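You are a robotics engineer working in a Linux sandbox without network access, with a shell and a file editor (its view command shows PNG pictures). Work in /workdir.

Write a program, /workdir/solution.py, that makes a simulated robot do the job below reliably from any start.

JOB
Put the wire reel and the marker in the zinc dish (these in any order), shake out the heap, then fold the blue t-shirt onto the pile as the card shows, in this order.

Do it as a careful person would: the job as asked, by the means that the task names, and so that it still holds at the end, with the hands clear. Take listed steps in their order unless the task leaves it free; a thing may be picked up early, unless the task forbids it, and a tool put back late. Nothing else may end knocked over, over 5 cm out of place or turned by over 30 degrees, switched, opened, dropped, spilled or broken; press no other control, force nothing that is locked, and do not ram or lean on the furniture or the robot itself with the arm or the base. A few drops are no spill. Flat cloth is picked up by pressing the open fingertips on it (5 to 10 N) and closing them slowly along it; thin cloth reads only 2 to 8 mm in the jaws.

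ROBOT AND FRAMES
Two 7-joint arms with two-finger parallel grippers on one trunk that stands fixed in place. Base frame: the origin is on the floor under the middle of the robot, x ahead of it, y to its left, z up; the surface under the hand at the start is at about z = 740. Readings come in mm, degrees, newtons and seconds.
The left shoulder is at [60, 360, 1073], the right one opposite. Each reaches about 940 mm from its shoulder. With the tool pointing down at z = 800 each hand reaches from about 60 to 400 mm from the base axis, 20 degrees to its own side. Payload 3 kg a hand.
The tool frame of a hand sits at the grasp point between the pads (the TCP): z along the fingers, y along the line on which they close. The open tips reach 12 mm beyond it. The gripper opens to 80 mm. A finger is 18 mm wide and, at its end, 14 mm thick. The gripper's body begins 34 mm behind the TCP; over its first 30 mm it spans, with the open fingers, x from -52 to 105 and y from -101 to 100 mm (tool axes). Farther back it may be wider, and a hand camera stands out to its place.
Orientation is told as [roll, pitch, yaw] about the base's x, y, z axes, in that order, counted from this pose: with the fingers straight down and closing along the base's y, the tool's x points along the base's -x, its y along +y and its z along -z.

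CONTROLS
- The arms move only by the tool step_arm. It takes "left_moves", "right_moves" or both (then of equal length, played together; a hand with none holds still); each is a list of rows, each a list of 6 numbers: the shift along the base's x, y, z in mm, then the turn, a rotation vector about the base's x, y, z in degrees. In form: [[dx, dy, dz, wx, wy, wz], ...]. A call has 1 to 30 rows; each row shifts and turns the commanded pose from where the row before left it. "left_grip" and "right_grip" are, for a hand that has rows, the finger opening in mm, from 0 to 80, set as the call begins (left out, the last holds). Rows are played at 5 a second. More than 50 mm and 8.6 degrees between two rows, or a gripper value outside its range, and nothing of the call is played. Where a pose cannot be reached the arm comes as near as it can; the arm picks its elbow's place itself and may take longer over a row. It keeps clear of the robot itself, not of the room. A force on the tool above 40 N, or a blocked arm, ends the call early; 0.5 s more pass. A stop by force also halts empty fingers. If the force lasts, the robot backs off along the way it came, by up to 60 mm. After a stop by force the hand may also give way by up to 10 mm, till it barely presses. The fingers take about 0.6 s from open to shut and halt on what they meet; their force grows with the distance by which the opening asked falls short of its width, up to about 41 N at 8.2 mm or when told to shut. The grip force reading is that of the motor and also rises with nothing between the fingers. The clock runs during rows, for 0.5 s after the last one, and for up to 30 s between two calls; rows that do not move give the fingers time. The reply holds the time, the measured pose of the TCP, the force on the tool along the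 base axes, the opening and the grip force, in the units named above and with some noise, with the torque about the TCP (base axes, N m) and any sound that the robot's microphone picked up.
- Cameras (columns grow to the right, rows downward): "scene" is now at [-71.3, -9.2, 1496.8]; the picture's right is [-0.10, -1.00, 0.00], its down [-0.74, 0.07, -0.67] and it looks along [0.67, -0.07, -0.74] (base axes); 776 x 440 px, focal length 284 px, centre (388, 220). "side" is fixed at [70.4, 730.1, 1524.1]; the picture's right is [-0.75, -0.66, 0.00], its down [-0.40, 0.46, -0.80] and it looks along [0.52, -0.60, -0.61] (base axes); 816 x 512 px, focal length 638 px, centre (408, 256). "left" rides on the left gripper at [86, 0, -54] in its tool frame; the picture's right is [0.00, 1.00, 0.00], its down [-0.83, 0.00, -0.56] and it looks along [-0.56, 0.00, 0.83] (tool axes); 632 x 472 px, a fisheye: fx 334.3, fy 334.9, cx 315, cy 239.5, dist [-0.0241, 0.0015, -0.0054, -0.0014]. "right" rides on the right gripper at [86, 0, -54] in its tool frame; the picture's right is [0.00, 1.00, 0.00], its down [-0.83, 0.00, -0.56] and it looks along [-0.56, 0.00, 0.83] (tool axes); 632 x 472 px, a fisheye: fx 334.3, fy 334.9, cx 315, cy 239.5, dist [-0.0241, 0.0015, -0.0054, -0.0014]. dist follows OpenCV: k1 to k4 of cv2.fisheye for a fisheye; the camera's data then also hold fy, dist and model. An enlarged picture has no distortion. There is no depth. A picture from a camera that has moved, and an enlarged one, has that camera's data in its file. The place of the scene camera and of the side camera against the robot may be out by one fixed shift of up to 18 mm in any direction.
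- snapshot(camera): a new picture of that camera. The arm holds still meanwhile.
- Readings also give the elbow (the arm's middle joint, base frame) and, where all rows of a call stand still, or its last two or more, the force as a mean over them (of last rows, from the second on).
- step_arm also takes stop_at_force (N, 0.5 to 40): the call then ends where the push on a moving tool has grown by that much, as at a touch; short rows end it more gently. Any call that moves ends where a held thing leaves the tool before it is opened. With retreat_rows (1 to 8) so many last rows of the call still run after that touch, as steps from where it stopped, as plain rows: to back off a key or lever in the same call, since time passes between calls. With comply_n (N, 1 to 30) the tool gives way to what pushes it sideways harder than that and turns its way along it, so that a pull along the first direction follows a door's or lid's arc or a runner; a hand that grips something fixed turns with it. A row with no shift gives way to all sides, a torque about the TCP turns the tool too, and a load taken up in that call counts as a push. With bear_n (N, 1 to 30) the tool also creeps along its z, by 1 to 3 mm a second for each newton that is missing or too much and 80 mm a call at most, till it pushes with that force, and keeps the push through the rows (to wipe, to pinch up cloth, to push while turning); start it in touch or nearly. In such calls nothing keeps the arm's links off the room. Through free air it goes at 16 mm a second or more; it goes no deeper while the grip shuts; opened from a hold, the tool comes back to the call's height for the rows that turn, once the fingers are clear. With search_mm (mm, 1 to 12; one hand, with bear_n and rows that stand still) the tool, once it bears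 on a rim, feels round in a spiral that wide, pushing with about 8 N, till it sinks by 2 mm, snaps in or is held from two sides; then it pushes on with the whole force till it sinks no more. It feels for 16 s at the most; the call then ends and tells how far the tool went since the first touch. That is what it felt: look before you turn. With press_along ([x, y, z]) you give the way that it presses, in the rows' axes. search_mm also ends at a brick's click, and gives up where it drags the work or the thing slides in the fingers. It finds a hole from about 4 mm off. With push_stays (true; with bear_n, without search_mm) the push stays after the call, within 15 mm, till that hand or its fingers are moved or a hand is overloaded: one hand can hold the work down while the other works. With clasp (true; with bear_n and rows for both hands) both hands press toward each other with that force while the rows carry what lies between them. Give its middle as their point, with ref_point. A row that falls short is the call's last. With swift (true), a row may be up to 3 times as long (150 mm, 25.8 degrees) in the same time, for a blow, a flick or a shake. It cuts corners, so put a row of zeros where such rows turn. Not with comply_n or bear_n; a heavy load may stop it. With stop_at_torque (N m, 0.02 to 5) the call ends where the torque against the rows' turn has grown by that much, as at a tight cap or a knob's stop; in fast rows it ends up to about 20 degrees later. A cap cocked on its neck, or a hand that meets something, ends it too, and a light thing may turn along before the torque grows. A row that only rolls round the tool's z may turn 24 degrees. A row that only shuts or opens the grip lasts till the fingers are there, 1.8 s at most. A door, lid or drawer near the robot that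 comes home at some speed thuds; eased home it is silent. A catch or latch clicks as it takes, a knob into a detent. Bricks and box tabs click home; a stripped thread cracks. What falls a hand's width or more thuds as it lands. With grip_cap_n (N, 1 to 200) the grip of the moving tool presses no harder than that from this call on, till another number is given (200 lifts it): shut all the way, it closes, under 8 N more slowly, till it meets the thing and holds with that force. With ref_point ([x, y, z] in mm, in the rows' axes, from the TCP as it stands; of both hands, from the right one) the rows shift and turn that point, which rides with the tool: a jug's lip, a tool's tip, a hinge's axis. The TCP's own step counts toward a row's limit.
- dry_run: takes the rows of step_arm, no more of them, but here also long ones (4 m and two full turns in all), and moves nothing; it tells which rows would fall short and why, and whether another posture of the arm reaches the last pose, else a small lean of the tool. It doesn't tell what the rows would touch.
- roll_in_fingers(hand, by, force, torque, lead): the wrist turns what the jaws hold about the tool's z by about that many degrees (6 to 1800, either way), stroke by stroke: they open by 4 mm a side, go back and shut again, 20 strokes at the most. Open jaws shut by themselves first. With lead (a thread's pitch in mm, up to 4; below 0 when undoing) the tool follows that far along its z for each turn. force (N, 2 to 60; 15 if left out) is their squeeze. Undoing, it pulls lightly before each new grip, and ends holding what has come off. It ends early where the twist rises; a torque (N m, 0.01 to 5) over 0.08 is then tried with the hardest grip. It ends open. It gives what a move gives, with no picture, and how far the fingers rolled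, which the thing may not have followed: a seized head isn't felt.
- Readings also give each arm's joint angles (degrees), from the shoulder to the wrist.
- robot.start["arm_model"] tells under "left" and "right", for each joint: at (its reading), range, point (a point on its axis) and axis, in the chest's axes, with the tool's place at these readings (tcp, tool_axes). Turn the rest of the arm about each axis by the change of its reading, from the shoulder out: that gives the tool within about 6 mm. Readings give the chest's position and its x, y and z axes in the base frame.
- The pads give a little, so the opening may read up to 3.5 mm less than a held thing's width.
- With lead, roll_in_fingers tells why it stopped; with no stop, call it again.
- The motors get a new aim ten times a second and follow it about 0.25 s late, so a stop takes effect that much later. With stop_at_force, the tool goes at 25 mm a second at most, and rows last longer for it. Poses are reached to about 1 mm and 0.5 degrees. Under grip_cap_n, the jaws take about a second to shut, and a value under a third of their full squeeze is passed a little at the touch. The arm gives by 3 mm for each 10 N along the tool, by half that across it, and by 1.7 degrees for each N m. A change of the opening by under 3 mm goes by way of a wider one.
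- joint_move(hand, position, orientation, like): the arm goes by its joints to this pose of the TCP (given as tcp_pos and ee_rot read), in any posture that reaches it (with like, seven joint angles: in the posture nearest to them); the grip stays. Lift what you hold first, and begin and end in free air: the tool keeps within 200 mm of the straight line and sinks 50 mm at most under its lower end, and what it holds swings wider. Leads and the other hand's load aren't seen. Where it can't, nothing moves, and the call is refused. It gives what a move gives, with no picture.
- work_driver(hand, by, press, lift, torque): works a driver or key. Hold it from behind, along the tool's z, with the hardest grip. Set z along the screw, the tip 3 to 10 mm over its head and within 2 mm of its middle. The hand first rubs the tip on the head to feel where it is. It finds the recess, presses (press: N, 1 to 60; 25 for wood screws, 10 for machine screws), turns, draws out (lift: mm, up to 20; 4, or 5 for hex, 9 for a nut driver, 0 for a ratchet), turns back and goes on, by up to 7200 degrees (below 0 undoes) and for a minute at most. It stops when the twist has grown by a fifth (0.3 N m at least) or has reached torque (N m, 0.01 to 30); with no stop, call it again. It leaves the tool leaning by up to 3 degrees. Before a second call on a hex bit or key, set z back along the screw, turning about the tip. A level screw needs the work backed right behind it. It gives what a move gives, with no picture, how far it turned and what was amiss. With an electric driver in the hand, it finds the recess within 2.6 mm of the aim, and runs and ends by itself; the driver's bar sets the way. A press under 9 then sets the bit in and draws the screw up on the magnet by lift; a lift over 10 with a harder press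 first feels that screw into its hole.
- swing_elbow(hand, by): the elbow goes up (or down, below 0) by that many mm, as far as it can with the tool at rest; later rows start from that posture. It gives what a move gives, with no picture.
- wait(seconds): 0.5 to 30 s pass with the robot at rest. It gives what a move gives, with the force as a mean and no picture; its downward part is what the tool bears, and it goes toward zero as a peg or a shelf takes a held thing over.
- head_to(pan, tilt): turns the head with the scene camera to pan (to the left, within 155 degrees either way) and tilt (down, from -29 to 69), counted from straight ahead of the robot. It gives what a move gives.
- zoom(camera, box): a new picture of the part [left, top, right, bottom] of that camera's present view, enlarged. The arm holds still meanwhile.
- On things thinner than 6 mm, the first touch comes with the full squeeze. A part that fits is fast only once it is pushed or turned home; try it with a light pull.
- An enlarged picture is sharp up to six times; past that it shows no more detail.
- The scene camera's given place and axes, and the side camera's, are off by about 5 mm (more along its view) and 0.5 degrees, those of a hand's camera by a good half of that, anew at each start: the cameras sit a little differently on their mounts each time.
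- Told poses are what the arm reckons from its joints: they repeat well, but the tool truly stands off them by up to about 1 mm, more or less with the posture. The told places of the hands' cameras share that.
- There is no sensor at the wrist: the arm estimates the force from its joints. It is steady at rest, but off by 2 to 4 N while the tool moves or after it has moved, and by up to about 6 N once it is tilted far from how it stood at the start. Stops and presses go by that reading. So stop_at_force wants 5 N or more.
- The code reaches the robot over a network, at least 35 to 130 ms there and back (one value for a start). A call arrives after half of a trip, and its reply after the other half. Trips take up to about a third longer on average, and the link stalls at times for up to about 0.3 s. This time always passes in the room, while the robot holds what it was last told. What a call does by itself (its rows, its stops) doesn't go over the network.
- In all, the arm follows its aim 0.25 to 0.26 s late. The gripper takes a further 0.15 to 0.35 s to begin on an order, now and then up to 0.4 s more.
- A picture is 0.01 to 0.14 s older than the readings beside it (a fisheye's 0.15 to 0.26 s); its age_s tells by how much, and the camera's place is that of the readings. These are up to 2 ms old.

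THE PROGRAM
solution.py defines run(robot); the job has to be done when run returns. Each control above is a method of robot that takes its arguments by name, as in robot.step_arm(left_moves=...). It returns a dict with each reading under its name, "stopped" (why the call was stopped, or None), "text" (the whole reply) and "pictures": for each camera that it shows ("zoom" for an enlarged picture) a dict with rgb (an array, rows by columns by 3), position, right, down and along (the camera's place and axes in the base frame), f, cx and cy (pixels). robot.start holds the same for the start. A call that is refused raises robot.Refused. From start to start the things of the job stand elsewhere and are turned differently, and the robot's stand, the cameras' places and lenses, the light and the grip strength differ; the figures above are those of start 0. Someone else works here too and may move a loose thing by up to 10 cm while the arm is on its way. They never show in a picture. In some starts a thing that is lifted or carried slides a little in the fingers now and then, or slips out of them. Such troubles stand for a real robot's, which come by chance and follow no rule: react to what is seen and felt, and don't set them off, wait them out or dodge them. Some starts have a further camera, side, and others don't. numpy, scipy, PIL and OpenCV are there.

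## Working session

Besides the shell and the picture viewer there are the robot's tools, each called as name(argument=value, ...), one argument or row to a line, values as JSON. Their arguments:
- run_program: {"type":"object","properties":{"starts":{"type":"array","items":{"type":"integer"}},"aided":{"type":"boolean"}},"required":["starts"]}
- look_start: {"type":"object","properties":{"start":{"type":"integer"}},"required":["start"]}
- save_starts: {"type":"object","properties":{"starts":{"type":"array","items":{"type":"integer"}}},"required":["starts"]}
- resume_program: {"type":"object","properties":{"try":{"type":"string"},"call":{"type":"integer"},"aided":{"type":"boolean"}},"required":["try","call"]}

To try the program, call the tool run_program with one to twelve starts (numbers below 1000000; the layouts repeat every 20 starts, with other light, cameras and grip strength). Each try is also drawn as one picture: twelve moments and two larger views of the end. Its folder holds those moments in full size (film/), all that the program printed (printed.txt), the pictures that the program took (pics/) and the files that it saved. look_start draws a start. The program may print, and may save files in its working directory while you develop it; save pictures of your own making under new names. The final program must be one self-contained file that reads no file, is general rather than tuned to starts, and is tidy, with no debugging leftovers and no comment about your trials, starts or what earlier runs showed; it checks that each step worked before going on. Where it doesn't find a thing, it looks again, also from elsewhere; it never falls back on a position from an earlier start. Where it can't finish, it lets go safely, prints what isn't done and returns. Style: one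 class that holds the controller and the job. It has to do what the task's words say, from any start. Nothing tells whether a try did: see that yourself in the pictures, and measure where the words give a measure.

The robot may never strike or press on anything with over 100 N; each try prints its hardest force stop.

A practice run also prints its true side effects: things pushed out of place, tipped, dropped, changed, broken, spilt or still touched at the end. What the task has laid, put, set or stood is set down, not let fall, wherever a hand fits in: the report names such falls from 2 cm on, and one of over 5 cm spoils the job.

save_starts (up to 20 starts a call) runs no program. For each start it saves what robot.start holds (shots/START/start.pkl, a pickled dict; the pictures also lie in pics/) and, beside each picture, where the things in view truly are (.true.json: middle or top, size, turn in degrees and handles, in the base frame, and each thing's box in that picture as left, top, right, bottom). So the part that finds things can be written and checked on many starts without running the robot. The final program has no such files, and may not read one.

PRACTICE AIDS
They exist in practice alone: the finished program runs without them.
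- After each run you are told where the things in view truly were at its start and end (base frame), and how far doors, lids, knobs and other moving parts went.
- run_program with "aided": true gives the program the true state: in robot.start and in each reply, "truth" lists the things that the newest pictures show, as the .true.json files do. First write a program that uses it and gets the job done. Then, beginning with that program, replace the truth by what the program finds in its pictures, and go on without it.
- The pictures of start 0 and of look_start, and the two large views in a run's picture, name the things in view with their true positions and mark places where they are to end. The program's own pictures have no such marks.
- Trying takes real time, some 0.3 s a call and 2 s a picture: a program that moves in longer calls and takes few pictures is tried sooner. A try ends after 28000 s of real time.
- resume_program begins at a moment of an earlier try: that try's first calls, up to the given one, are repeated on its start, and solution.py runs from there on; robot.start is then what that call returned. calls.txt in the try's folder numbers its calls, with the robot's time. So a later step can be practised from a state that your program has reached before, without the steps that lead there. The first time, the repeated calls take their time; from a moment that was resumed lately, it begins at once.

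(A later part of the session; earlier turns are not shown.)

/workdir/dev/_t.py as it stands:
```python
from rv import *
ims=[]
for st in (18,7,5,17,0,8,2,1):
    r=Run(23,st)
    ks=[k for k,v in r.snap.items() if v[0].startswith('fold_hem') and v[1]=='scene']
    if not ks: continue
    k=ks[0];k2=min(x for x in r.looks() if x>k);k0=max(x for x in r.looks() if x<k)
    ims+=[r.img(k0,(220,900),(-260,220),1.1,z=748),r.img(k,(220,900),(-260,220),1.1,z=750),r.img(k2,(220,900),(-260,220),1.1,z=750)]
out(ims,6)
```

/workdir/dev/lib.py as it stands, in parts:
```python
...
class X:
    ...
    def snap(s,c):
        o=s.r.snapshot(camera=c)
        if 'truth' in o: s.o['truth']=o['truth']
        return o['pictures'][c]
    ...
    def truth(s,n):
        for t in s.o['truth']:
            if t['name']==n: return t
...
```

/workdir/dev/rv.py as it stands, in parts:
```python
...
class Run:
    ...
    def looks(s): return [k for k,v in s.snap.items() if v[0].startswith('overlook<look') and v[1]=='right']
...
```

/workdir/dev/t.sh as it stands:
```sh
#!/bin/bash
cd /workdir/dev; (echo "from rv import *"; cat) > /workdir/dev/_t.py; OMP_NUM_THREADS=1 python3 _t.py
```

View /workdir/dev/out/a.png

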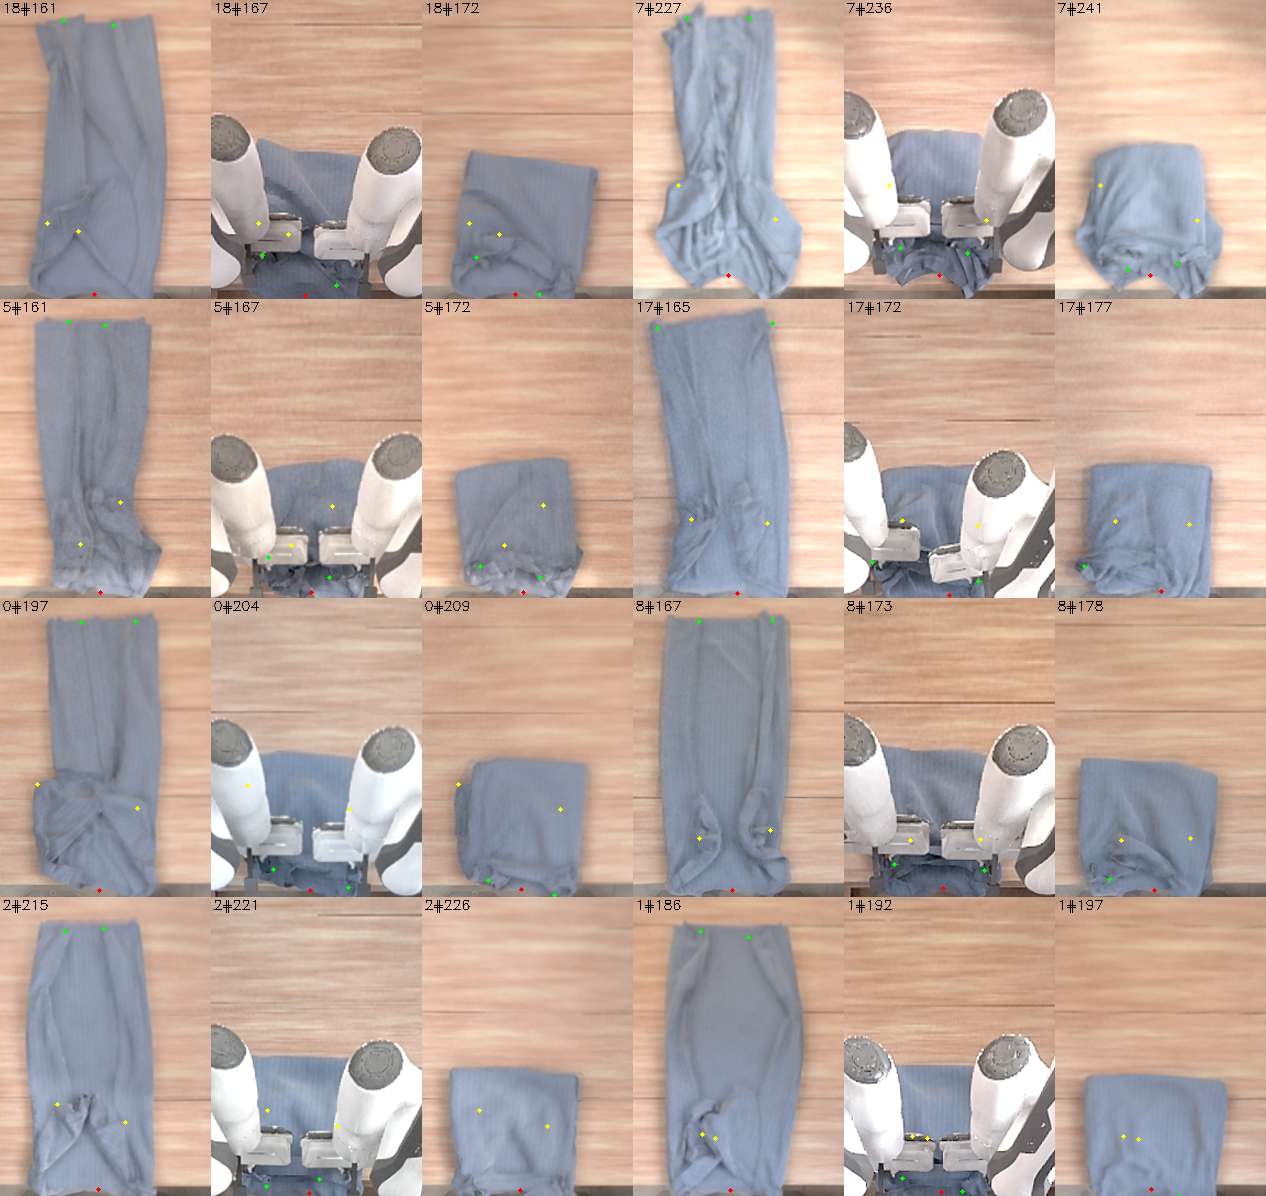

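```bash
cd /workdir/dev; ./t.sh <<'E'
for st in (18,7,5,17,0,8,2,1):
    r=Run(23,st)
    ks=[k for k,v in r.snap.items() if v[0].startswith('fold_hem') and v[1]=='scene']
    k=ks[0];k2=min(x for x in r.looks() if x>k);k0=max(x for x in r.looks() if x<k)
    kk=[k0,k,k2]+[x for x,v in r.snap.items() if v[0].startswith('onto_pile')][:1]
    kk+=[x for x,v in r.snap.items() if x>kk[-1] and v[0].startswith('overlook')][:1]
    print('==',st,r.L[0])
    for x in kk: print('  ',x,r.truth[x].astype(int).tolist())
    for l in r.L:
        if re.match(r'#\d+ \S+ pinch<(turn_over|onto_pile) 1 .*l:.*r:',l): print('     ',re.sub(r' q\[[^\]]*\]','',l))
E
```

```text
== 18 VAR 28 (215, 25, 10) (90, 12, 32, (0.3, 110, 290)) 0 8 40 (10, 50)
   161 [[853, 76, 751], [842, -38, 762], [373, 42, 766], [393, 113, 761], [230, 6, 704]]
   167 [[319, 102, 760], [251, -65, 781], [368, 45, 762], [391, 113, 760], [229, 6, 703]]
   172 [[315, 96, 770], [231, -46, 754], [368, 45, 762], [391, 113, 761], [231, 7, 702]]
   196 [[411, 135, 870], [407, -146, 851], [427, 10, 940], [421, 58, 918], [457, -14, 808]]
   202 [[565, -205, 771], [581, -504, 778], [522, -338, 784], [547, -301, 790], [648, -348, 781]]
      #165 t243.4|3908 pinch<turn_over 1  l:835,104,758 F2,-1,8 w3.2 r[0,-14,-1] r:847,-121,759 F0,3,6 w3.5 r[0,-16,-1]
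      #194 t284.3|4261 pinch<onto_pile 1  l:542,95,760 F1,0,6 w7.2 r[0,0,-90] r:510,-143,763 F1,0,6 w4.9 r[0,0,90]
== 7 VAR 22 (206, 25, 10) (90, 20, 36, (0, 275, 305)) 1 8 40 (10, 50)
   227 [[859, 97, 748], [859, -44, 750], [402, -103, 744], [479, 117, 741], [273, 3, 745]]
   236 [[336, 92, 783], [324, -60, 778], [400, -104, 744], [479, 117, 746], [273, 3, 745]]
   241 [[287, 55, 749], [298, -58, 761], [399, -103, 744], [479, 116, 745], [273, 3, 745]]
   263 [[440, 122, 887], [429, -114, 881], [428, -55, 872], [438, 111, 930], [467, -24, 816]]
   269 [[551, -244, 793], [555, -503, 784], [589, -420, 780], [547, -304, 782], [646, -396, 779]]
      #231 t337.2|5250 pinch<turn_over 1  l:840,130,758 F-4,-1,5 w2.8 r[0,-14,2] r:865,-94,759 F-1,-1,7 w0.0 r[0,-22,2]
      #261 t376.9|5671 pinch<onto_pile 1  l:540,120,760 F-2,3,7 w4.4 r[0,0,-88] r:554,-105,757 F-4,0,6 w4.0 r[0,0,92]
== 5 VAR 28 (215, 25, 0) (0, 24, 36, (0, 150, 290)) 0 8 40 (28, 40)
   161 [[849, 64, 750], [840, -20, 757], [438, -54, 762], [342, 36, 757], [233, -8, 746]]
   167 [[313, 90, 775], [267, -50, 758], [429, -57, 766], [339, 36, 755], [233, -8, 744]]
   172 [[293, 88, 796], [266, -49, 751], [430, -56, 765], [339, 33, 755], [233, -11, 742]]
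   199 [[362, 116, 880], [370, -88, 882], [362, -35, 861], [405, 98, 888], [416, 56, 764]]
   207 [[520, -263, 801], [529, -508, 769], [581, -396, 786], [572, -284, 783], [660, -314, 749]]
      #165 t241.3|4055 pinch<turn_over 1  l:838,120,758 F-1,-1,6 w4.1 r[0,-14,0] r:840,-104,758 F-2,-1,6 w1.9 r[0,-16,0]
      #194 t289.2|4689 pinch<onto_pile 1  l:486,124,760 F1,0,7 w3.0 r[0,0,-90] r:506,-102,759 F-2,0,8 w4.1 r[0,0,90]
== 17 VAR 22 (225, 25, 10) (90, 20, 36, (0, 210, 255)) 1 20 40 (28, 40)
   165 [[832, 165, 746], [844, -98, 749], [389, -86, 750], [399, 86, 765], [230, -17, 704]]
   172 [[301, 155, 756], [259, -85, 776], [386, -85, 748], [396, 86, 763], [227, -19, 706]]
   177 [[292, 153, 775], [191, -71, 723], [387, -85, 748], [394, 83, 764], [235, -23, 700]]
   198 [[380, 153, 866], [343, -154, 829], [404, -40, 869], [379, 69, 895], [439, -19, 788]]
   204 [[557, -148, 752], [591, -511, 752], [586, -404, 782], [553, -276, 794], [667, -370, 767]]
      #170 t264.9|4941 pinch<turn_over 1  l:829,155,760 F-2,0,7 w5.3 r[0,-11,0] r:858,-71,758 F-1,0,7 w7.6 r[0,-22,10]
      #196 t307.4|5502 pinch<onto_pile 1  l:493,113,764 F0,-1,7 w4.2 r[0,0,-91] r:490,-112,762 F0,0,6 w3.4 r[0,0,90]
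== 0 VAR 28 (215, 25, 20) (90, 20, 36, (0, 275, 305)) 0 20 40 (10, 50)
   197 [[844, 35, 750], [846, -87, 759], [421, -93, 749], [476, 135, 741], [236, -6, 738]]
   204 [[284, 78, 781], [243, -93, 773], [420, -94, 750], [475, 136, 746], [236, -6, 737]]
   209 [[257, 70, 780], [223, -82, 759], [420, -94, 749], [476, 136, 744], [237, -6, 736]]
   242 [[394, 103, 895], [384, -99, 835], [402, -106, 1017], [416, 128, 1154], [403, -18, 832]]
   250 [[562, -255, 795], [608, -488, 802], [453, -477, 796], [324, -227, 801], [631, -390, 781]]
      #202 t305.6|5565 pinch<turn_over 1  l:836,97,758 F-2,-1,6 w2.6 r[0,-17,0] r:844,-129,759 F-2,1,6 w2.6 r[0,-14,0]
      #232 t348.9|5862 pinch<onto_pile 1  l:513,106,756 F0,1,5 w2.1 r[0,0,-91] r:513,-122,763 F-2,-1,8 w5.2 r[0,0,89]
== 8 VAR 22 (215, 25, 10) (0, 24, 36, (0, 150, 290)) 1 20 40 (10, 50)
   167 [[846, 70, 760], [848, -98, 752], [372, -92, 777], [353, 69, 757], [236, -7, 708]]
   173 [[295, 106, 769], [280, -99, 769], [351, -90, 768], [349, 69, 754], [239, -7, 707]]
   178 [[260, 96, 781], [211, -89, 702], [353, -89, 771], [349, 69, 754], [236, -7, 707]]
   199 [[415, 149, 852], [371, -163, 838], [394, -129, 869], [403, 83, 923], [451, -5, 795]]
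   206 [[609, -231, 785], [585, -509, 742], [615, -508, 770], [538, -302, 792], [669, -381, 765]]
      #171 t276.3|4772 pinch<turn_over 1  l:837,117,758 F1,-2,7 w6.9 r[0,-15,-1] r:843,-108,761 F0,0,7 w3.9 r[0,-17,-1]
      #197 t311.5|5265 pinch<onto_pile 1  l:520,131,762 F1,-2,8 w7.6 r[1,0,-91] r:497,-123,763 F-1,0,6 w4.3 r[0,-1,89]
== 2 VAR 28 (215, 25, 10) (90, 20, 36, (0, 210, 255)) 0 8 25 (28, 40)
   215 [[822, 71, 762], [828, -15, 758], [387, -65, 756], [428, 89, 761], [236, -3, 699]]
   221 [[243, 95, 774], [259, -26, 777], [379, -67, 752], [415, 91, 765], [227, -3, 700]]
   226 [[217, 87, 752], [209, -17, 753], [378, -65, 752], [415, 90, 764], [232, -3, 698]]
   249 [[355, 155, 849], [302, -115, 838], [343, -113, 806], [327, 96, 909], [357, 27, 764]]
   255 [[602, -216, 771], [573, -494, 781], [632, -527, 742], [557, -309, 785], [649, -343, 783]]
      #219 t354.0|5795 pinch<turn_over 1  l:824,130,757 F-1,-2,6 w1.8 r[0,-11,1] r:829,-93,758 F-2,0,7 w3.4 r[0,-14,0]
      #247 t397.2|5996 pinch<onto_pile 1  l:478,128,761 F0,-1,7 w4.4 r[0,0,-90] r:466,-104,763 F2,1,7 w3.6 r[0,0,90]
== 1 VAR 28 (215, 25, 20) (90, 12, 32, (0.3, 110, 290)) 0 20 25 (28, 40)
   186 [[822, 66, 757], [808, -42, 748], [361, 63, 768], [351, 32, 749], [233, -2, 687]]
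   192 [[260, 87, 761], [230, -49, 768], [356, 65, 762], [351, 31, 748], [229, -1, 689]]
   197 [[213, 86, 693], [219, -62, 681], [355, 65, 761], [350, 31, 748], [236, 0, 683]]
   220 [[367, 148, 842], [350, -167, 824], [356, -46, 890], [356, 57, 898], [416, -9, 779]]
   229 [[569, 181, 746], [546, -141, 742], [527, -35, 745], [535, 90, 758], [668, -9, 742]]
      #190 t285.0|4570 pinch<turn_over 1  l:818,106,760 F0,0,7 w6.7 r[0,-11,0] r:815,-117,759 F-2,1,7 w2.9 r[1,-8,0]
      #218 t328.2|5176 pinch<onto_pile 1  l:463,122,765 F-1,-1,8 w8.0 r[0,0,-90] r:451,-144,762 F-2,-1,7 w4.5 r[0,0,90]
```

```bash
cd /workdir/dev; sed -n 1,200p sim/world.py | cut -c1-220; cat sim/pk.py | cut -c1-220; cat sim/run1.py
```

```text
"""Stand-in for the robot: same calls, rough physics."""
import numpy as np,cv2,json,pickle,os,sys
from scipy.spatial.transform import Rotation as Rot
from cloth import *
sys.path.insert(0,'/workdir/dev')
from cam import project
R0=np.diag([-1.,1,-1]);HS=('left','right');TICK=24*DT
def rv(v): return cv2.Rodrigues(np.asarray(v,float))[0]
def vr(R): return Rot.from_matrix(R).as_rotvec()
def rz(a): return rv([0,0,np.radians(a)])
MODEL=pickle.load(open('/workdir/shots/3/start.pkl','rb'))['arm_model']
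class Arm:
    def __init__(s,h):
        m=MODEL[h];s.at=np.radians(m['at']);s.pt=np.array(m['point'])+[0,0,1073];s.ax=np.array(m['axis']);s.ax/=np.linalg.norm(s.ax,axis=1)[:,None]
        s.tcp=np.array(m['tcp'])+[0,0,1073];s.R=Rot.from_matrix(np.array(m['tool_axes']).T).as_matrix();s.lim=np.radians(m['range'])
    def fk(s,q):
        R=np.eye(3);t=np.zeros(3);P=[];A=[]
        for p,a,d in zip(s.pt,s.ax,q-s.at):
            w=R@p+t;P.append(w);A.append(R@a);R=R@rv(a*d);t=w-R@p
        return R@s.tcp+t,R@s.R,np.array(P),np.array(A)
    def ik(s,q,p,R,n=25,pull=.03):
        q=q.copy();home=np.radians([0,-10,0,120,0,66,0])
        for k in range(n):
            t,Q,P,A=s.fk(q);e=np.r_[p-t,vr(R@Q.T)*300]
            if k>2 and abs(e).max()<.2: break
            J=np.r_[np.cross(A,t-P).T,A.T*300]
            for _ in range(2):
                Ji=J.T@np.linalg.inv(J@J.T+np.eye(6)*(60+np.linalg.norm(e)*30));d=Ji@e
                if k<2:
                    u=(q-s.lim.mean(1))/(np.ptp(s.lim,axis=1)/2)
                    d+=(np.eye(7)-Ji@J)@((home-q)*[1,1,1,0,.5,0,.2]*pull-u**9*.5)
                out=(q+d<s.lim[:,0])|(q+d>s.lim[:,1])
                if not out.any(): break
                J[:,out]=0
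            q=np.clip(q+d*min(1,.3/abs(d).max()),s.lim[:,0],s.lim[:,1])
        return q
def quad(o,a,b,col,step=60):
    o,a,b=[np.array(v,float) for v in(o,a,b)];n,m=[max(1,int(np.linalg.norm(v)/step)) for v in(a,b)]
    P=(o+np.linspace(0,1,n+1)[:,None,None]*a+np.linspace(0,1,m+1)[None,:,None]*b).reshape(-1,3)
    i=(np.arange(n)[:,None]*(m+1)+np.arange(m)).ravel();T=np.r_[np.c_[i,i+1,i+m+1],np.c_[i+1,i+m+2,i+m+1]]
    N=np.cross(a,b);sh=.6+.4*abs(N[2])/np.linalg.norm(N)
    return P,T,np.tile([*(np.array(col)*sh),0],(len(P),1))
def cube(c,h,R,col,step=60):
    M=[]
    for k in range(3):
        a,b,n=[R[:,(k+j)%3]*h[(k+j)%3] for j in range(3)]
        M+=[quad(c-a-b+n*e,2*a,2*b,col,step) for e in(1,-1)]
    return M
def tube(a,b,r,col,cap=1):
    a,b=np.array(a,float),np.array(b,float);d=b-a;L=np.linalg.norm(d);d/=L;u=np.cross(d,[.3,.5,.81]);u/=np.linalg.norm(u);v=np.cross(d,u)
    pr=[(-r*cap,0),(-.7*r*cap,.7*r)]+[(x,r) for x in np.linspace(0,L,5)]+[(L+.7*r*cap,.7*r),(L+r*cap,0)];t=np.linspace(0,2*np.pi,17)
    P=np.concatenate([a+d*x+q*(np.cos(t)[:,None]*u+np.sin(t)[:,None]*v) for x,q in pr]);i=(np.arange(8)[:,None]*17+np.arange(16)).ravel()
    return P,np.r_[np.c_[i,i+1,i+17],np.c_[i+1,i+18,i+17]],np.tile([*col,0.],(len(P),1))
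def join(M):
    o=np.cumsum([0]+[len(m[0]) for m in M])
    return np.concatenate([m[0] for m in M]),np.concatenate([m[1]+k for m,k in zip(M,o)]),np.concatenate([m[2] for m in M])
BLUE=(66,72,84)
TEX=np.zeros((700,800,3),np.uint8);TEX[:]=BLUE;cv2.ellipse(TEX,(400,175),(17,27),0,0,360,(215,135,35),-1);cv2.putText(TEX,'METAL SHOP',(330,240),0,.75,(205,200,195),4)
class Refused(Exception): pass
class Robot:
    Refused=Refused
    def __init__(s,start,aided=False,out=None,flat=None,slip=0,c=13):
        s.rng=g=np.random.default_rng(start);s.aided=aided;s.out=out;s.k=0;s.t=0;s.slip=slip;s.notes=[]
        d=pickle.load(open(f'/workdir/shots/{start%20}/start.pkl','rb'));tr={t['name']:t for t in json.load(open(f'/workdir/shots/{start%20}/pics/000_scene.true.json'))['things']}
        s.off=off={0:-100,8:-100,9:-100,16:-100,18:-100,4:-200}.get(start%20,0)
        s.arm={h:Arm(h) for h in HS};s.q={h:np.radians(d[h+'_joint angles']) for h in HS}
        s.p={};s.R={}
        for h in HS: s.p[h],s.R[h]=s.arm[h].fk(s.q[h])[:2]
        s.w={h:80. for h in HS};s.want=dict(s.w);s.pin={h:None for h in HS};s.held={h:None for h in HS};s.F={h:np.zeros(3) for h in HS};s.closing={h:None for h in HS}
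        s.pan,s.tilt=d['head pan, tilt'];s.f=g.uniform(264,361);s.gain=g.uniform(.75,1.2)*g.uniform(.95,1.05,3)
        v=g.normal(size=3);s.err={'scene':(v/np.linalg.norm(v)*g.uniform(0,18)+g.normal(0,3,3),rv(g.normal(0,.005,3)))}
        for h in HS: s.err[h]=(g.normal(0,1.6,3),rv(g.normal(0,.003,3)))
        s.obj={n:dict(p=np.array(tr.get(n,{'centre':p})['centre'],float),R=rz(tr.get(n,{'yaw':80})['yaw']),h=np.array(hh)) for n,p,hh in(('wire reel',[400,170+off,754],[24,24,14]),('marker',[420,-290+off,749],[55,9,9]))}
        s.pile=np.array([g.uniform(451,473),g.uniform(-576,-552)+off,760]);s.pR=rz(g.uniform(-1,2));s.dish=np.array([763,-525+off,744.])
        s.c=C=Cloth(c=c);C.keep=0;C.cmax=.06;C.mu=.45;s.awake=0
        s.fixed=[box([640,-110+off,700],[400,640,42]),box(s.pile,[186,143,21],s.pR),box([640,-800+off,1000],[600,50,500]),box([1110,0,1000],[50,1200,600]),box([-40,0,700],[200,600,42]),box([640,900+off,700],[400,330,42])
        if flat is not None:
            x,y,a,face=flat;C.P[:,:3]=np.c_[340-C.UV[:,1],-C.UV[:,0]*face,C.P[:,2]*0]@rz(a).T+[x,y,742.1]
        else: s.heap(start,np.array(tr['blue t-shirt']['centre'][:2]))
        C.O[:]=C.P;normals(C.P,C.N,C.n,C.T,C.TU,len(C.T))
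        o=off;M=[quad([240,-750+o,740],[800,0,0],[0,1280,0],(150,110,89),40),quad([1060,-750+o,0],[0,2500,0],[0,0,2500],(215,150,130)),quad([-500,-752+o,0],[1560,0,0],[0,0,2500],(190,130,112)),quad([-500,-750+o,0],[1560,
           quad([-300,-520,740],[460,0,0],[0,1040,0],(62,60,58)),quad([240,530+o,740],[800,0,0],[0,1200,0],(100,93,88)),quad([840,-700+o,742],[0,390,0],[120,0,280],(235,220,190)),quad([400,594+o,750],[320,0,0],[0,240,0],
        for k in range(4): M.append(quad([840+52+6,-400+o-k*85,742+135],[0,45,0],[25,0,60],(66,74,90)))
        M+=cube(np.array([677,470+o,760]),[85,85,30],rz(20),(190,70,60))+cube(s.dish-[0,0,2],[67,82,2],np.eye(3),(140,135,130))
        for a in(1,-1): M+=cube(s.dish+[a*66,0,10],[1,82,12],np.eye(3),(150,145,140))+cube(s.dish+[0,a*81,10],[67,1,12],np.eye(3),(150,145,140))
        M+=cube(s.pile+[8,0,-10],[180,143,10],s.pR,BLUE)+cube(s.pile+[-9,0,9],[177,143,9.5],s.pR,BLUE)
        P,T,A=quad(s.pile+s.pR@[-186,143,19],s.pR@[354,0,0],s.pR@[0,-286,0],BLUE,20);L=(P-s.pile)@s.pR;M.append((P,T,np.c_[-L[:,1],186-L[:,0],L[:,0]*0+1,L[:,0]*0+1]))
        s.room=join(M);s.start=s.reply();s.start['arm_model']=MODEL;s.start['pictures']={c:s.picture(c) for c in('scene',)+HS}
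    def heap(s,start,xy):
        C=s.c;f=f'/workdir/dev/sim/heap{start%40}.npy'
        if not os.path.exists(f):
            g=np.random.default_rng(start%40);C.P[:,:3]=np.c_[C.UV[:,0],C.UV[:,1],C.P[:,2]*0+1400];p=np.argsort(np.linalg.norm(C.UV-C.UV[g.integers(C.n)],axis=1))[:4]
            C.P[:,:2]-=C.P[p,:2].mean(0);C.O[:]=C.P;B=box([0,0,700],[900,900,42]);a=C.P[p,:3].copy();C.damp=1-4*DT;ph=g.uniform(0,7,2)
            for k in range(230): z=max(0,k-70)/160;C.advance(24,B,p,a+[40*np.sin(z*9+ph[0])*min(1,z*5),40*np.sin(z*7+ph[1])*min(1,z*5),400-990*z] if k else a+[0,0,0]) if k else C.P.__iadd__(np.array([0,0,400,0],f32)) is 
            for k in range(30): C.advance(24,B)
            P=C.P[:,:3].copy();P[:,:2]-=(P[:,:2].max(0)+P[:,:2].min(0))/2;P[:,:2]*=np.minimum(1,220/np.ptp(P[:,:2],axis=0));P[:,2]=742+(P[:,2]-742)*140/(P[:,2].max()-742);np.save(f,P);C.damp=1-.8*DT
        C.P[:,:3]=np.load(f)+[*xy,0]
    def under(s,p,cloth=True):
        z=740 if 240<p[0]<1040 or p[0]<160 else 0
        L=(p-s.pile)@s.pR
        if abs(L[0])<190 and abs(L[1])<147: z=779
        if cloth:
            m=(np.hypot(*(s.c.P[:,:2]-p[:2]).T)<20)&(s.c.P[:,2]<p[2]+10);z+=min(14,m.sum()/6.4*2)
        return z
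    def floor(s,h,p,R):
        """lowest height of the TCP"""
        w=s.w[h]/2;tips=np.array([[a*9,b*(w+e),12] for a in(1,-1) for b in(1,-1) for e in(0,10)]+[[a,b,-34] for a in(-40,40) for b in(-100,100)]+[[105,0,-54]])@R.T
        t=tips[tips[:,2].argmin()];return s.under(p+t*[1,0,0])-t[2]
    def tick(s,pose):
        C=s.c;B=list(s.fixed);pins=[];tg=[]
        for h in HS:
            p0=s.p[h]
            if h in pose: s.p[h],s.R[h]=pose[h]
            p,R=s.p[h],s.R[h];s.fingers(h)
            if s.held[h]: n,lp,lR=s.held[h];s.obj[n].update(p=p+R@lp,R=R@lR)
            if s.awake<=0 and h in pose and np.linalg.norm(C.P[:,:3]-p,axis=1).min()<15 and s.want[h]<s.w[h]: s.awake=1
            if s.pin[h] is not None:
                i,a,b,t0=s.pin[h];f=min(1,(s.t-t0)/.6);pins.append(i);tg.append((a+(b-a)*f)@R.T+p);s.awake=1.2
                if s.slip and p[2]>830 and s.rng.random()<s.slip*TICK: s.pin[h]=None;s.w[h]=0;s.slipped=True;s.notes.append(f'slip {h} {s.t:.0f}')
            elif p[2]>790:
                for e in(1,-1): B.append(box(p0+R@[0,e*(s.w[h]/2+9),-14],[10,9,22],R,.3,(p-p0)/24))
            B.append(box(p0+R@[0,0,-80],[34,100,42],R,.3,(p-p0)/24))
        if s.awake>0:
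            C.advance(24,np.concatenate(B),np.concatenate(pins) if pins else None,np.concatenate(tg) if pins else None)
            if C.speed/DT<60: s.awake-=TICK
            else: s.awake-=TICK/3
        s.t+=TICK
        for h in HS: s.F[h]=np.zeros(3)
        if len(pins)==2:
            d=s.p['left']-s.p['right'];L=np.linalg.norm(d);G=np.linalg.norm(C.UV[pins[0]][:,None]-C.UV[pins[1]],axis=2).min();D=np.linalg.norm(tg[0][:,None]-tg[1],axis=2).min()
            F=max(0,D-G*1.01-3)*.35;s.F={'left':-d/L*F,'right':d/L*F}
            if F>35: h=HS[s.rng.integers(2)];s.pin[h]=None;s.w[h]=0;s.notes.append(f'torn out {h} {s.t:.0f}')
    def fingers(s,h):
        w,want,p,R,C=s.w[h],s.want[h],s.p[h],s.R[h],s.c
        if want>w+.5:
            if s.pin[h] is not None and want>8: s.pin[h]=None;s.awake=1.2
            if s.held[h]:
                o=s.obj[s.held[h][0]];z=(744 if abs(o['p']-s.dish)[:2].max()<70 else 740)+o['h'][2];s.notes.append(f"set {s.held[h][0]} fall {o['p'][2]-z:.0f}");o['p'][2]=z;s.held[h]=None
            s.w[h]=min(want,w+130*TICK);s.closing[h]=None
        elif want<w-.01:
            if s.closing[h] is None:
                s.closing[h]=0
                for n,o in s.obj.items():
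                    L=(o['p']-p)@R
                    if abs(L[0])<o['h'][0]*.8 and abs(L[1])<w/2 and abs(L[2])<20: L[1]=0;s.held[h]=(n,L,R.T@o['R']);s.closing[h]=o['h'][1]*2-1
                if want<8 and not s.held[h] and s.pin[h] is None:
                    L=(C.P[:,:3].astype(float)-p)@R;press=p[2]<s.floor(h,p,R)+3
                    if press:
                        up=R.T@[0,0,1];ax=np.cross([0,1,0],up);ax/=np.linalg.norm(ax);hh=(L-[0,0,12])@up;m=(abs((L-[0,0,12])@ax)<12)&(abs(L[:,1])<w/2+7)&(hh<45)
                    else: m=(abs(L[:,0])<12)&(abs(L[:,1])<w/2+3)&(L[:,2]<14)&(L[:,2]>-34)
                    i=np.nonzero(m)[0]
                    if len(i):
                        a=L[i];b=a.copy()
                        if press:
                            hh=np.clip(hh[i]-hh[i].min(),0,14);y=a[:,1];lo,hi=y.min(),y.max();tent=np.minimum(y-lo if lo<-w/2+10 else 99,hi-y if hi>w/2-10 else 99)+0*y
                            if tent.min()<90: b[:,1]=y*.15+np.sign(y)*hh*.7;b+=up*(tent*.8)[:,None]
                            else: i=i[:0]
                        else: b[:,1]=(a[:,1]-a[:,1].mean())*min(1,10/(np.ptp(a[:,1])+.1))
                    if len(i): s.pin[h]=(i,a,b,s.t);s.closing[h]=min(9,2+len(i)*.12)
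            s.w[h]=max(want,s.closing[h],w-130*TICK)
    def play(s,path,stop=None,bear=False):
        """path: per row (duration, {hand:(p,R)})"""
        hs=list(path[0][1]);K={h:[(s.p[h],s.R[h])]+[r[1][h] for r in path] for h in hs};T=np.r_[0,np.cumsum([r[0] for r in path])]
        V={h:[vr(b[1]@a[1].T) for a,b in zip(K[h],K[h][1:])] for h in hs};F0={h:np.linalg.norm(s.F[h]) for h in hs};why=None;t=0;end=T[-1]+.65
        while t<end:
            t+=TICK;pose={}
            u=np.interp(t-np.linspace(.08,.42,9),T,np.arange(len(T)))
            for h in hs:
                k=np.minimum(u.astype(int),len(T)-2);p=np.mean([K[h][j][0]+(K[h][j+1][0]-K[h][j][0])*(x-j) for j,x in zip(k,u)],0);x=u.mean();j=min(int(x),len(T)-2);R=rv(V[h][j]*(x-j))@K[h][j][1]
                if why: p,R=s.p[h],s.R[h]
                elif p[2]<860:
                    z=s.floor(h,p,R)
                    if bear: p[2]=max(z,s.p[h][2]-(0 if s.want[h]<s.w[h] and s.pin[h] is not None else 16*TICK))
                    elif p[2]<z-(stop or 40)*.3 and p[2]<s.p[h][2]+1e-3 and s.pin[h] is None or p[2]<z-22:
                        why=f'stopped ({h} hand): touch';end=t+.5;p[2]=z+1
                        if not stop: s.notes.append(f'HIT {h} {s.t:.0f} {p.round()}')
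                pose[h]=(p,R)
            s.tick(pose)
            if not why and any(np.linalg.norm(s.F[h])-F0[h]>(stop or 40) for h in hs): why='stopped: force';end=t+.5
            if getattr(s,'slipped',0) and not why: why='stopped: the held thing left the tool';end=t+.5
            s.slipped=False
            if t>=end and any(abs(s.w[h]-max(s.want[h],s.closing[h] or 0))>.1 for h in hs) and t<T[-1]+1.8: end=t+.1
        for h in hs:
            if s.p[h][2]<860 and s.p[h][2]<s.floor(h,s.p[h],s.R[h])+.5: s.F[h][2]+=7
            if why or bear: s.q[h]=s.arm[h].ik(s.q[h],s.p[h],s.R[h])
        return why
    def rows(s,k,dry=False):
        hs=[h for h in HS if k.get(h+'_moves') is not None];M={h:np.array(k[h+'_moves'],float) for h in hs};n=len(M[hs[0]]);f=3 if k.get('swift') else 1
        if not 1<=n<=30 or any(len(m)!=n for m in M.values()): raise Refused('rows')
        if not dry and any(np.linalg.norm(m[:,:3],axis=1).max()>50*f or np.linalg.norm(m[:,3:],axis=1).max()>8.6*f for m in M.values()): raise Refused('row too long')
        if k.get('swift') and k.get('bear_n'): raise Refused('swift with bear')
        cur={h:(s.p[h],s.R[h]) for h in hs};q=dict(s.q);path=[];short={}
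        for r in range(n):
            pose={};T=.2
            for h in hs:
                m=M[h][r];cur[h]=(cur[h][0]+m[:3],rv(np.radians(m[3:]))@cur[h][1]);pose[h]=cur[h]
                if m.any():
                    q1=s.arm[h].ik(q[h],*cur[h]);T=max(T,abs(q1-q[h]).max()/1.7);q[h]=q1;p,R=s.arm[h].fk(q1)[:2]
                    e=np.linalg.norm(p-cur[h][0])
                    if e>3: short[h]=f'{h} hand out of reach: row {r+1} short by {e:.0f} mm at {cur[h][0].round()} q{np.degrees(q1).round()}';pose[h]=(p,R)
from ex import *
def fold(P,pt,n,R,z0=742):
    n=unit(n);d=(P[:,:2]-pt)@n;rho=np.maximum(R-(P[:,2]-z0),1.5);m=d>0;th=np.minimum(d/rho,np.pi)
    x=rho*np.sin(th)-np.maximum(d-np.pi*rho,0);P[m,:2]+=np.outer(x-d,n)[m];P[m,2]=(z0+R-rho*np.cos(th))[m]
def settle(r,t=.8):
    C=r.c;C.O[:]=C.P;d=C.damp;C.damp=1-25*DT;r.awake=9;r.wait(t);C.damp=d;r.awake=1;r.wait(.5)
def packet(st=18,c=16,top=(135,135),hem=(135,135),L=340,do_hem=True):
    r=Robot(st,c=c,flat=(520,0,180,1));C=r.c;C.keep=4;C.cmax=.3;P=C.P[:,:3].astype(float)
    P[:,2]=742.1+TH/2+C.UV[:,2]*TH/2*(-1 if FLIP else 1)
    for k,s in enumerate((1,-1)):
        a,b=np.array([180,s*(top[k]-4.)]),np.array([860,s*(hem[k]-4.)]);t=b-a
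        fold(P,a-[0,s*(8+k*8)],np.array([-t[1],t[0]])*s,11+k*6.);C.P[:,:3]=P;settle(r,.5);P=C.P[:,:3].astype(float)
    if do_hem:
        fold(P,np.array([180+L-22,0]),[1,0],P[:,2].max()-742+10);C.P[:,:3]=P;settle(r,1.)
    return r
FLIP=True
def prep(r):
    j=clear(r);j.robot=r;d=-340-r.pile[1];r.pile[1]+=d;r.pile[0]=465;r.fixed[1]=box_(r.pile,[186,143,21],r.pR);j.pile=(r.pile[:2]-[12,0],np.array([345,275]),0)
    P_=r.room[0];k=(P_[:,0]<670)&(P_[:,2]>739)&(P_[:,2]<780)&(np.arange(len(P_))>len(P_)-900)&(P_[:,1]<-300+r.off)&(P_[:,0]>250);P_[k,1]+=d
    return j
def widths(r):
    P=r.c.P;return [(round(P[m,1].max()-r.pile[1]),round(P[m,1].min()-r.pile[1])) for x in (-150,-75,0,75,140) for m in [abs(P[:,0]-r.pile[0]-x)<22] if m.any()]
def hangview(r,at,n=200):
    c=dict(position=np.array(at)+[-6000,0,0],right=np.array([0,-1.,0]),down=np.array([0,0,-1.]),along=np.array([1.,0,0]),f=6000*n/500,cx=n/2,cy=n/2)
    room=r.room;r.room=join([quad([1060,-750,0],[0,2500,0],[0,0,2500],(215,150,130))]);im=r.render(c,(n,n),False);r.room=room
    return (255*(im.clip(0,255)/255)**.6).astype(np.uint8)[:,:,::-1].copy()
def tv(r,at,n=200): return (255*(r.view(at=at,half=250,n=n)[:,int(.15*n):int(1.15*n)]/255)**.6).astype(np.uint8)
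if __name__=='__main__':
  ims=[]
  for cfg in eval(sys.argv[2]):
    span,top,hem,c,outer=cfg
    r=packet(c=c,top=(top,top),hem=(hem,hem));j=prep(r);ims.append(tv(r,(360,0,740)))
    far=r.c.P[:,0].max();back=np.array([-1.,0])
    j.pinch({h:(np.array([far-12,SIDE[h]*span/2]),-90*SIDE[h],back) for h in HANDS},44,2.,TABLE+10)
    if outer:
        for h in HANDS:
            i,a,b,t0=r.pin[h];k=abs(r.c.UV[i,0])<top;r.pin[h]=(i[k],a[k],b[k],t0)
    length=far-180;x=far-10
    j.sweep(span,[(x-10,0,850,0),(x-70,0,1020,0),(x-100,0,PILE_TOP+length+35,0)],70);r.wait(1)
    ims.append(hangview(r,(x-100,0,980)));hc=[round(r.at(s*245,680)[1]) for s in (1,-1)]
    near=r.pile[0]-length/2
    j.lay(near+length+15,near+28,r.pile[1],PILE_TOP+length-20,PILE_TOP+42,curve=1.2);r.wait(1)
    ims.append(tv(r,(465,-340,740)));s=r.score();print(cfg,hc,widths(r),s['far'],s['near'],s['top'],s['printup'],flush=True)
  cv2.imwrite(f'/workdir/dev/out/a{sys.argv[1]}.png',sheet(ims,6))
# runs /workdir/solution.py on the stand-in
import sys,os;sys.path.insert(0,'/workdir/dev/sim');from world import *
st=int(sys.argv[1]);os.makedirs(f'/tmp/r{st}',exist_ok=True);os.chdir(f'/tmp/r{st}');g={'__name__':'x'};exec(compile(open('/workdir/solution.py').read(),'/workdir/solution.py','exec'),g)
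r=Robot(st,aided=True,c=18)
if 'KEY' in g: g['KEY'][tuple(r.start['left_tcp_pos'])]=st
g['run'](r);print(st,r.t,r.notes,r.score())
```

```bash
cd /workdir/dev; for s in 18 7 5 17 0 8 2 1; do echo "== $s"; grep -E "^(VAR|FLAT|   (hem|packet|near|pile|strip|corner|sleeve))" ../runs/023_start$s/log.txt | cut -c1-230; done
```

```text
== 18
VAR 28 (215, 25, 10) (90, 12, 32, (0.3, 110, 290)) 0 8 40 (10, 50)
FLAT [183, -8, -1]
   sleeve left 268.36 244.77
   sleeve right -306.49 195.66
   corner left [202, 610] [231, 653]
   corner right [-194, 656] [-234, 663]
   strip [160, 152, 146, 142, 134, 132, 130, 126, 124, 122, 120, 116, 122, 134, 144] [-118, -126, -132, -136, -138, -144, -142, -142, -138, -138, -132, -128, -122, -116, -110]
   hem [122, 663] [-104, 678]
   pile [456, -658] [342, 270] 0.0
   pile [455, -658] [340, 270] 0.0
   pile [455, -355] [341, 270] 0.0
   packet [108, 365] [-131, 338] [160, 156, 150, 146, 146, 144, 140, 132, 130, 126] [-126, -132, -138, -144, -150, -152, -156, -156, -166, -42]
   near 291.53 351.82
   pile [467, -350] [355, 326] -0.83
   pile [467, -662] [355, 310] 1.27
== 7
VAR 22 (206, 25, 10) (90, 20, 36, (0, 275, 305)) 1 8 40 (10, 50)
FLAT [206, -8, 2]
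   sleeve left 212.12 276.61
   sleeve right -202.39 300.1
   corner left [214, 585] [226, 653]
   corner right [-198, 554] [-227, 646]
   strip [120, 148, 166, 146, 140, 122, 92, 98, 104, 108, 112, 112, 114, 120, 102] [-142, -154, -160, -138, -110, -100, -100, -102, -106, -108, -112, -112, -112, -110, -110]
   hem [116, 653] [-110, 666]
   pile [450, -568] [341, 270] -1.19
   pile [448, -564] [341, 270] -1.57
   pile [450, -354] [340, 271] -0.47
   packet [117, 348] [-109, 354] [124, 144, 164, 170, 150, 140, 134, 124, 124, 88] [-132, -148, -154, -154, -132, -120, -118, -118, -114, -104]
   near 286.37 350.88
   pile [470, -356] [377, 302] -3.18
   pile [476, -575] [377, 300] 0.0
== 5
VAR 28 (215, 25, 0) (0, 24, 36, (0, 150, 290)) 0 8 40 (28, 40)
FLAT [184, 2, 1]
   sleeve left 243.13 153.64
   sleeve right -234.88 246.07
   corner left [231, 613] [228, 654]
   corner right [-204, 619] [-232, 651]
   strip [96, 92, 92, 100, 104, 112, 116, 118, 122, 124, 126, 128, 130, 128, 128] [-128, -140, -130, -98, -84, -86, -94, -102, -108, -116, -122, -122, -124, -128, -128]
   hem [114, 670] [-112, 667]
   pile [452, -573] [344, 274] 1.01
   pile [451, -572] [344, 274] 1.06
   pile [452, -360] [343, 273] 1.97
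   packet [120, 329] [-106, 348] [118, 120, 122, 128, 130, 134, 136, 136, 130, 0] [-126, -138, -144, -130, -128, -128, -124, -122, -118, 0]
   near 295.15 338.56
   pile [475, -366] [384, 307] -1.2
   pile [476, -575] [385, 296] 0.77
== 17
VAR 22 (225, 25, 10) (90, 20, 36, (0, 210, 255)) 1 20 40 (28, 40)
FLAT [181, 10, 0]
   sleeve left 222.87 211.59
   sleeve right -251.0 212.35
   corner right [-194, 619] [-222, 657]
   strip [128, 118, 116, 104, 104, 110, 116, 122, 128, 134, 140, 146, 154, 164, 168] [-140, -142, -142, -142, -142, -140, -140, -138, -132, -124, -120, -112, -106, -96, -92]
   hem [148, 661] [-78, 690]
   pile [453, -568] [340, 270] 0.83
   pile [451, -566] [338, 270] 0.67
   pile [451, -360] [339, 271] 1.42
   packet [106, 339] [-120, 337] [138, 162, 124, 126, 132, 132, 130, 128, 124, 0] [-140, -142, -142, -142, -142, -142, -144, -144, -144, 0]
   near 294.32 337.92
   pile [460, -344] [360, 360] -3.8
   pile [458, -556] [362, 352] -4.41
== 0
VAR 28 (215, 25, 20) (90, 20, 36, (0, 275, 305)) 0 20 40 (10, 50)
FLAT [181, 1, -1]
   sleeve left 204.31 302.86
   sleeve right -228.54 277.21
   corner right [-218, 624] [-228, 658]
   strip [100, 128, 134, 142, 142, 136, 90, 98, 100, 104, 106, 106, 104, 108, 110] [-134, -130, -132, -132, -134, -136, -138, -140, -142, -140, -136, -134, -132, -130, -130]
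   hem [102, 668] [-124, 678]
   pile [468, -678] [341, 271] 0.65
   pile [465, -677] [340, 272] 0.64
   pile [468, -370] [339, 271] 1.31
   packet [108, 341] [-120, 342] [112, 128, 134, 136, 142, 142, 142, 128, 104, 30] [-130, -136, -138, -140, -142, -144, -146, -146, -150, 0]
   near 309.5 341.61
   pile [470, -379] [342, 314] 2.05
   pile [462, -684] [336, 295] -4.39
== 8
VAR 22 (215, 25, 10) (0, 24, 36, (0, 150, 290)) 1 20 40 (10, 50)
FLAT [178, -2, -1]
   sleeve left 275.59 164.95
   sleeve right -245.96 180.74
   corner left [185, 654] [229, 651]
   corner right [-237, 608] [-228, 670]
   strip [140, 142, 148, 150, 154, 156, 160, 160, 162, 160, 156, 154, 152, 152, 148] [-132, -128, -108, -110, -114, -118, -120, -120, -120, -122, -124, -122, -120, -116, -112]
   hem [130, 670] [-96, 680]
   pile [467, -681] [339, 269] 0.6
   pile [466, -680] [338, 268] 0.62
   pile [466, -374] [337, 265] 1.92
   packet [140, 350] [-116, 331] [152, 158, 164, 168, 168, 168, 168, 166, 164, 158] [-132, -130, -132, -136, -138, -140, -142, -142, -132, 0]
   near 307.7 340.29
   pile [475, -382] [362, 327] -5.22
   pile [476, -692] [364, 313] -2.49
== 2
VAR 28 (215, 25, 10) (90, 20, 36, (0, 210, 255)) 0 8 25 (28, 40)
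FLAT [168, 12, 0]
   sleeve left 256.55 234.91
   sleeve right -296.11 213.27
   corner left [161, 677] [231, 667]
   corner right [-194, 642] [-228, 660]
   strip [138, 132, 126, 126, 128, 132, 136, 140, 140, 140, 134, 132, 124, 120, 112] [-138, -140, -142, -138, -140, -140, -140, -140, -138, -136, -130, -126, -122, -116, -114]
   hem [115, 670] [-111, 674]
   pile [458, -574] [338, 269] 1.31
   pile [457, -573] [337, 268] 1.39
   pile [459, -366] [337, 267] 2.1
   packet [112, 337] [-119, 324] [132, 128, 128, 132, 136, 138, 138, 138, 138, 0] [-138, -138, -140, -142, -144, -144, -144, -146, -140, 0]
   near 305.41 330.54
   pile [471, -381] [360, 348] -2.43
   pile [470, -573] [365, 319] 0.0
== 1
VAR 28 (215, 25, 20) (90, 12, 32, (0.3, 110, 290)) 0 20 25 (28, 40)
FLAT [159, -1, 0]
   sleeve left 286.27 197.48
   sleeve right -312.4 210.46
   corner left [196, 656] [229, 648]
   corner right [-207, 657] [-225, 646]
   strip [0, 140, 140, 142, 142, 142, 144, 144, 144, 142, 134, 132, 136, 132, 128] [0, -124, -130, -136, -144, -150, -154, -158, -160, -156, -154, -148, -140, -132, -124]
   hem [113, 673] [-113, 672]
   pile [438, -556] [336, 267] 0.0
   pile [436, -554] [336, 267] 0.0
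   pile [438, -365] [336, 265] 0.0
   packet [124, 330] [-141, 322] [0, 142, 144, 148, 148, 150, 150, 150, 146, 0] [0, -146, -152, -156, -160, -162, -166, -168, -154, 0]
   near 286.86 326.11
```

```bash
cd /workdir/dev; ./t.sh <<'E'
ims=[]
for st in (18,17,8,2):
    r=Run(23,st)
    k=[x for x,v in r.snap.items() if v[0].startswith('onto_pile')][0]
    kk=[x for x,v in r.snap.items() if x>k and v[0].startswith('peek')][0]
    ks=[x for x,v in r.snap.items() if x>kk and v[1]=='left'][0]
    kp=[x for x,v in r.snap.items() if x<k and v[0].startswith('peek')][-1]
    ims+=[r.img(kp,(230,730),(-580,-120),1.7,z=776,marks=False),r.img(kk,(230,730),(-580,-120),1.7,z=795)]
    im=cv2.imread(r.snap[ks][2]);ims.append(cv2.resize((255*(im/255.)**.7).astype(np.uint8)[40:380,60:572],(512,340)))
rows=[np.hstack(ims[i:i+3]) for i in range(0,12,3)]
cv2.imwrite('/workdir/dev/out/a.png',np.vstack(rows))
E
```

```text
(no output)
```

View /workdir/dev/out/a.png

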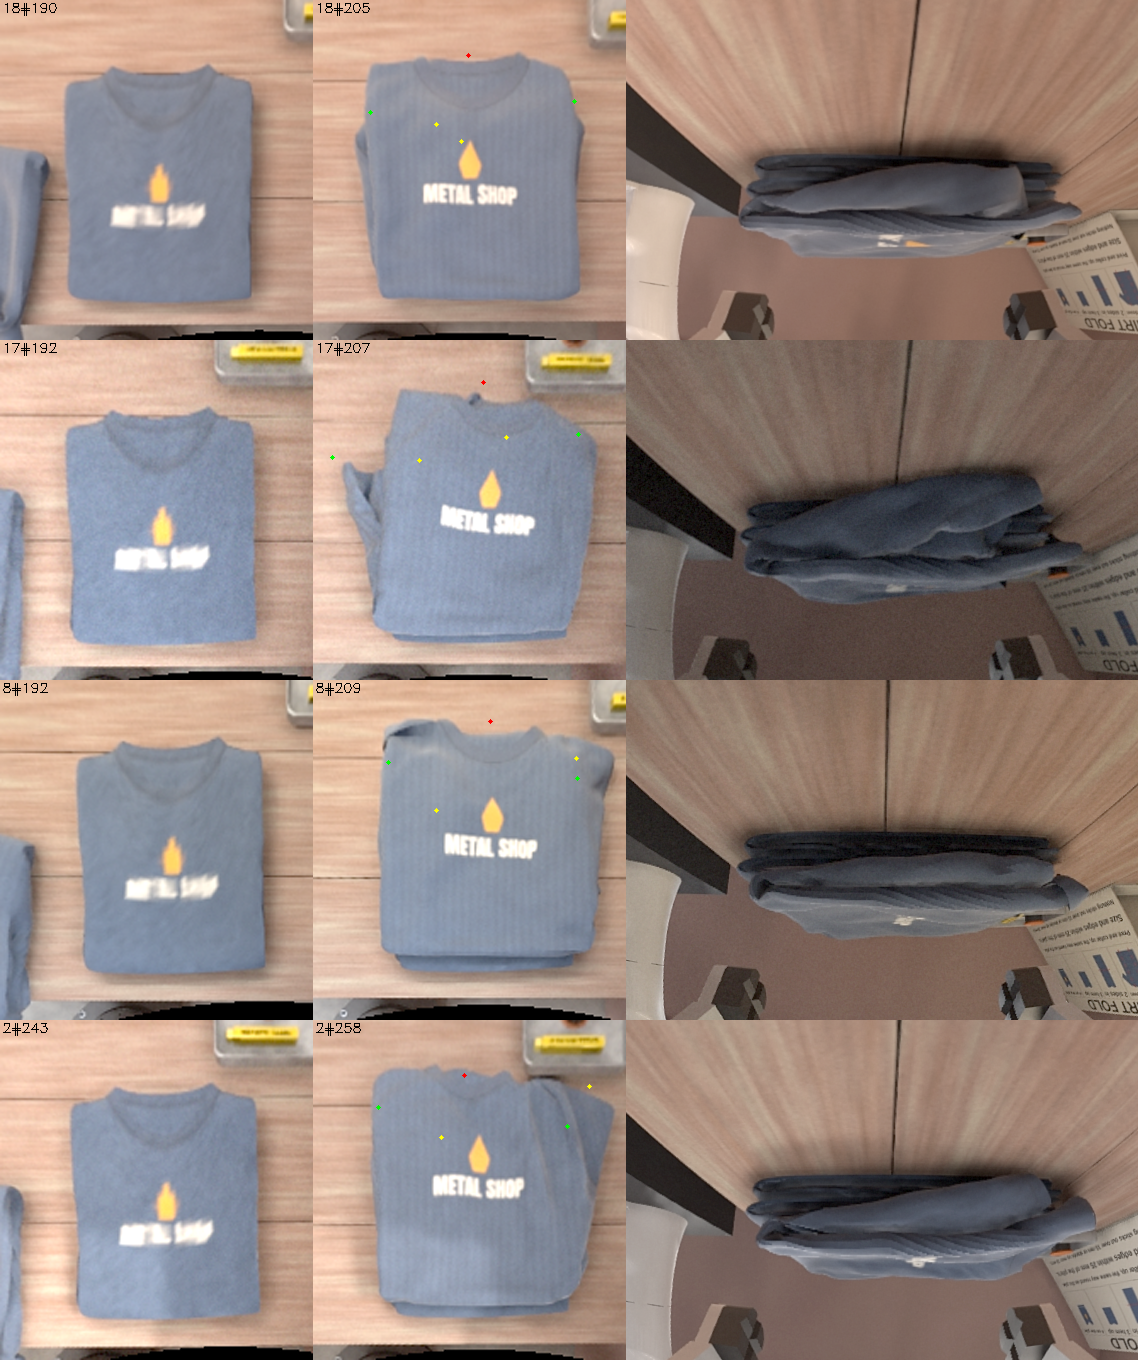

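```bash
cd /workdir/dev; ./t.sh <<'E'
ims=[]
for st in (18,2,8,17):
    r=Run(23,st)
    k=[x for x,v in r.snap.items() if v[0].startswith('seen_sides')][0]
    L=r.looks();k0=max(x for x in L if x<k);ks=[k0]+[x for x in L if x>k][:2]
    row=[r.img(x,(220,700),(-400,400),1.0) for x in ks]
    k=[x for x,v in r.snap.items() if v[0].startswith('onto_pile')][0]
    im=cv2.imread(r.snap[k][2])[170:440,270:510];row.append(cv2.resize((255*(im/255.)**.6).astype(np.uint8),(171,192)))
    ims.append(np.hstack(row))
cv2.imwrite('/workdir/dev/out/a.png',cv2.resize(np.vstack(ims),None,fx=1.25,fy=1.25,interpolation=cv2.INTER_CUBIC))
E
```

```text
(no output)
```

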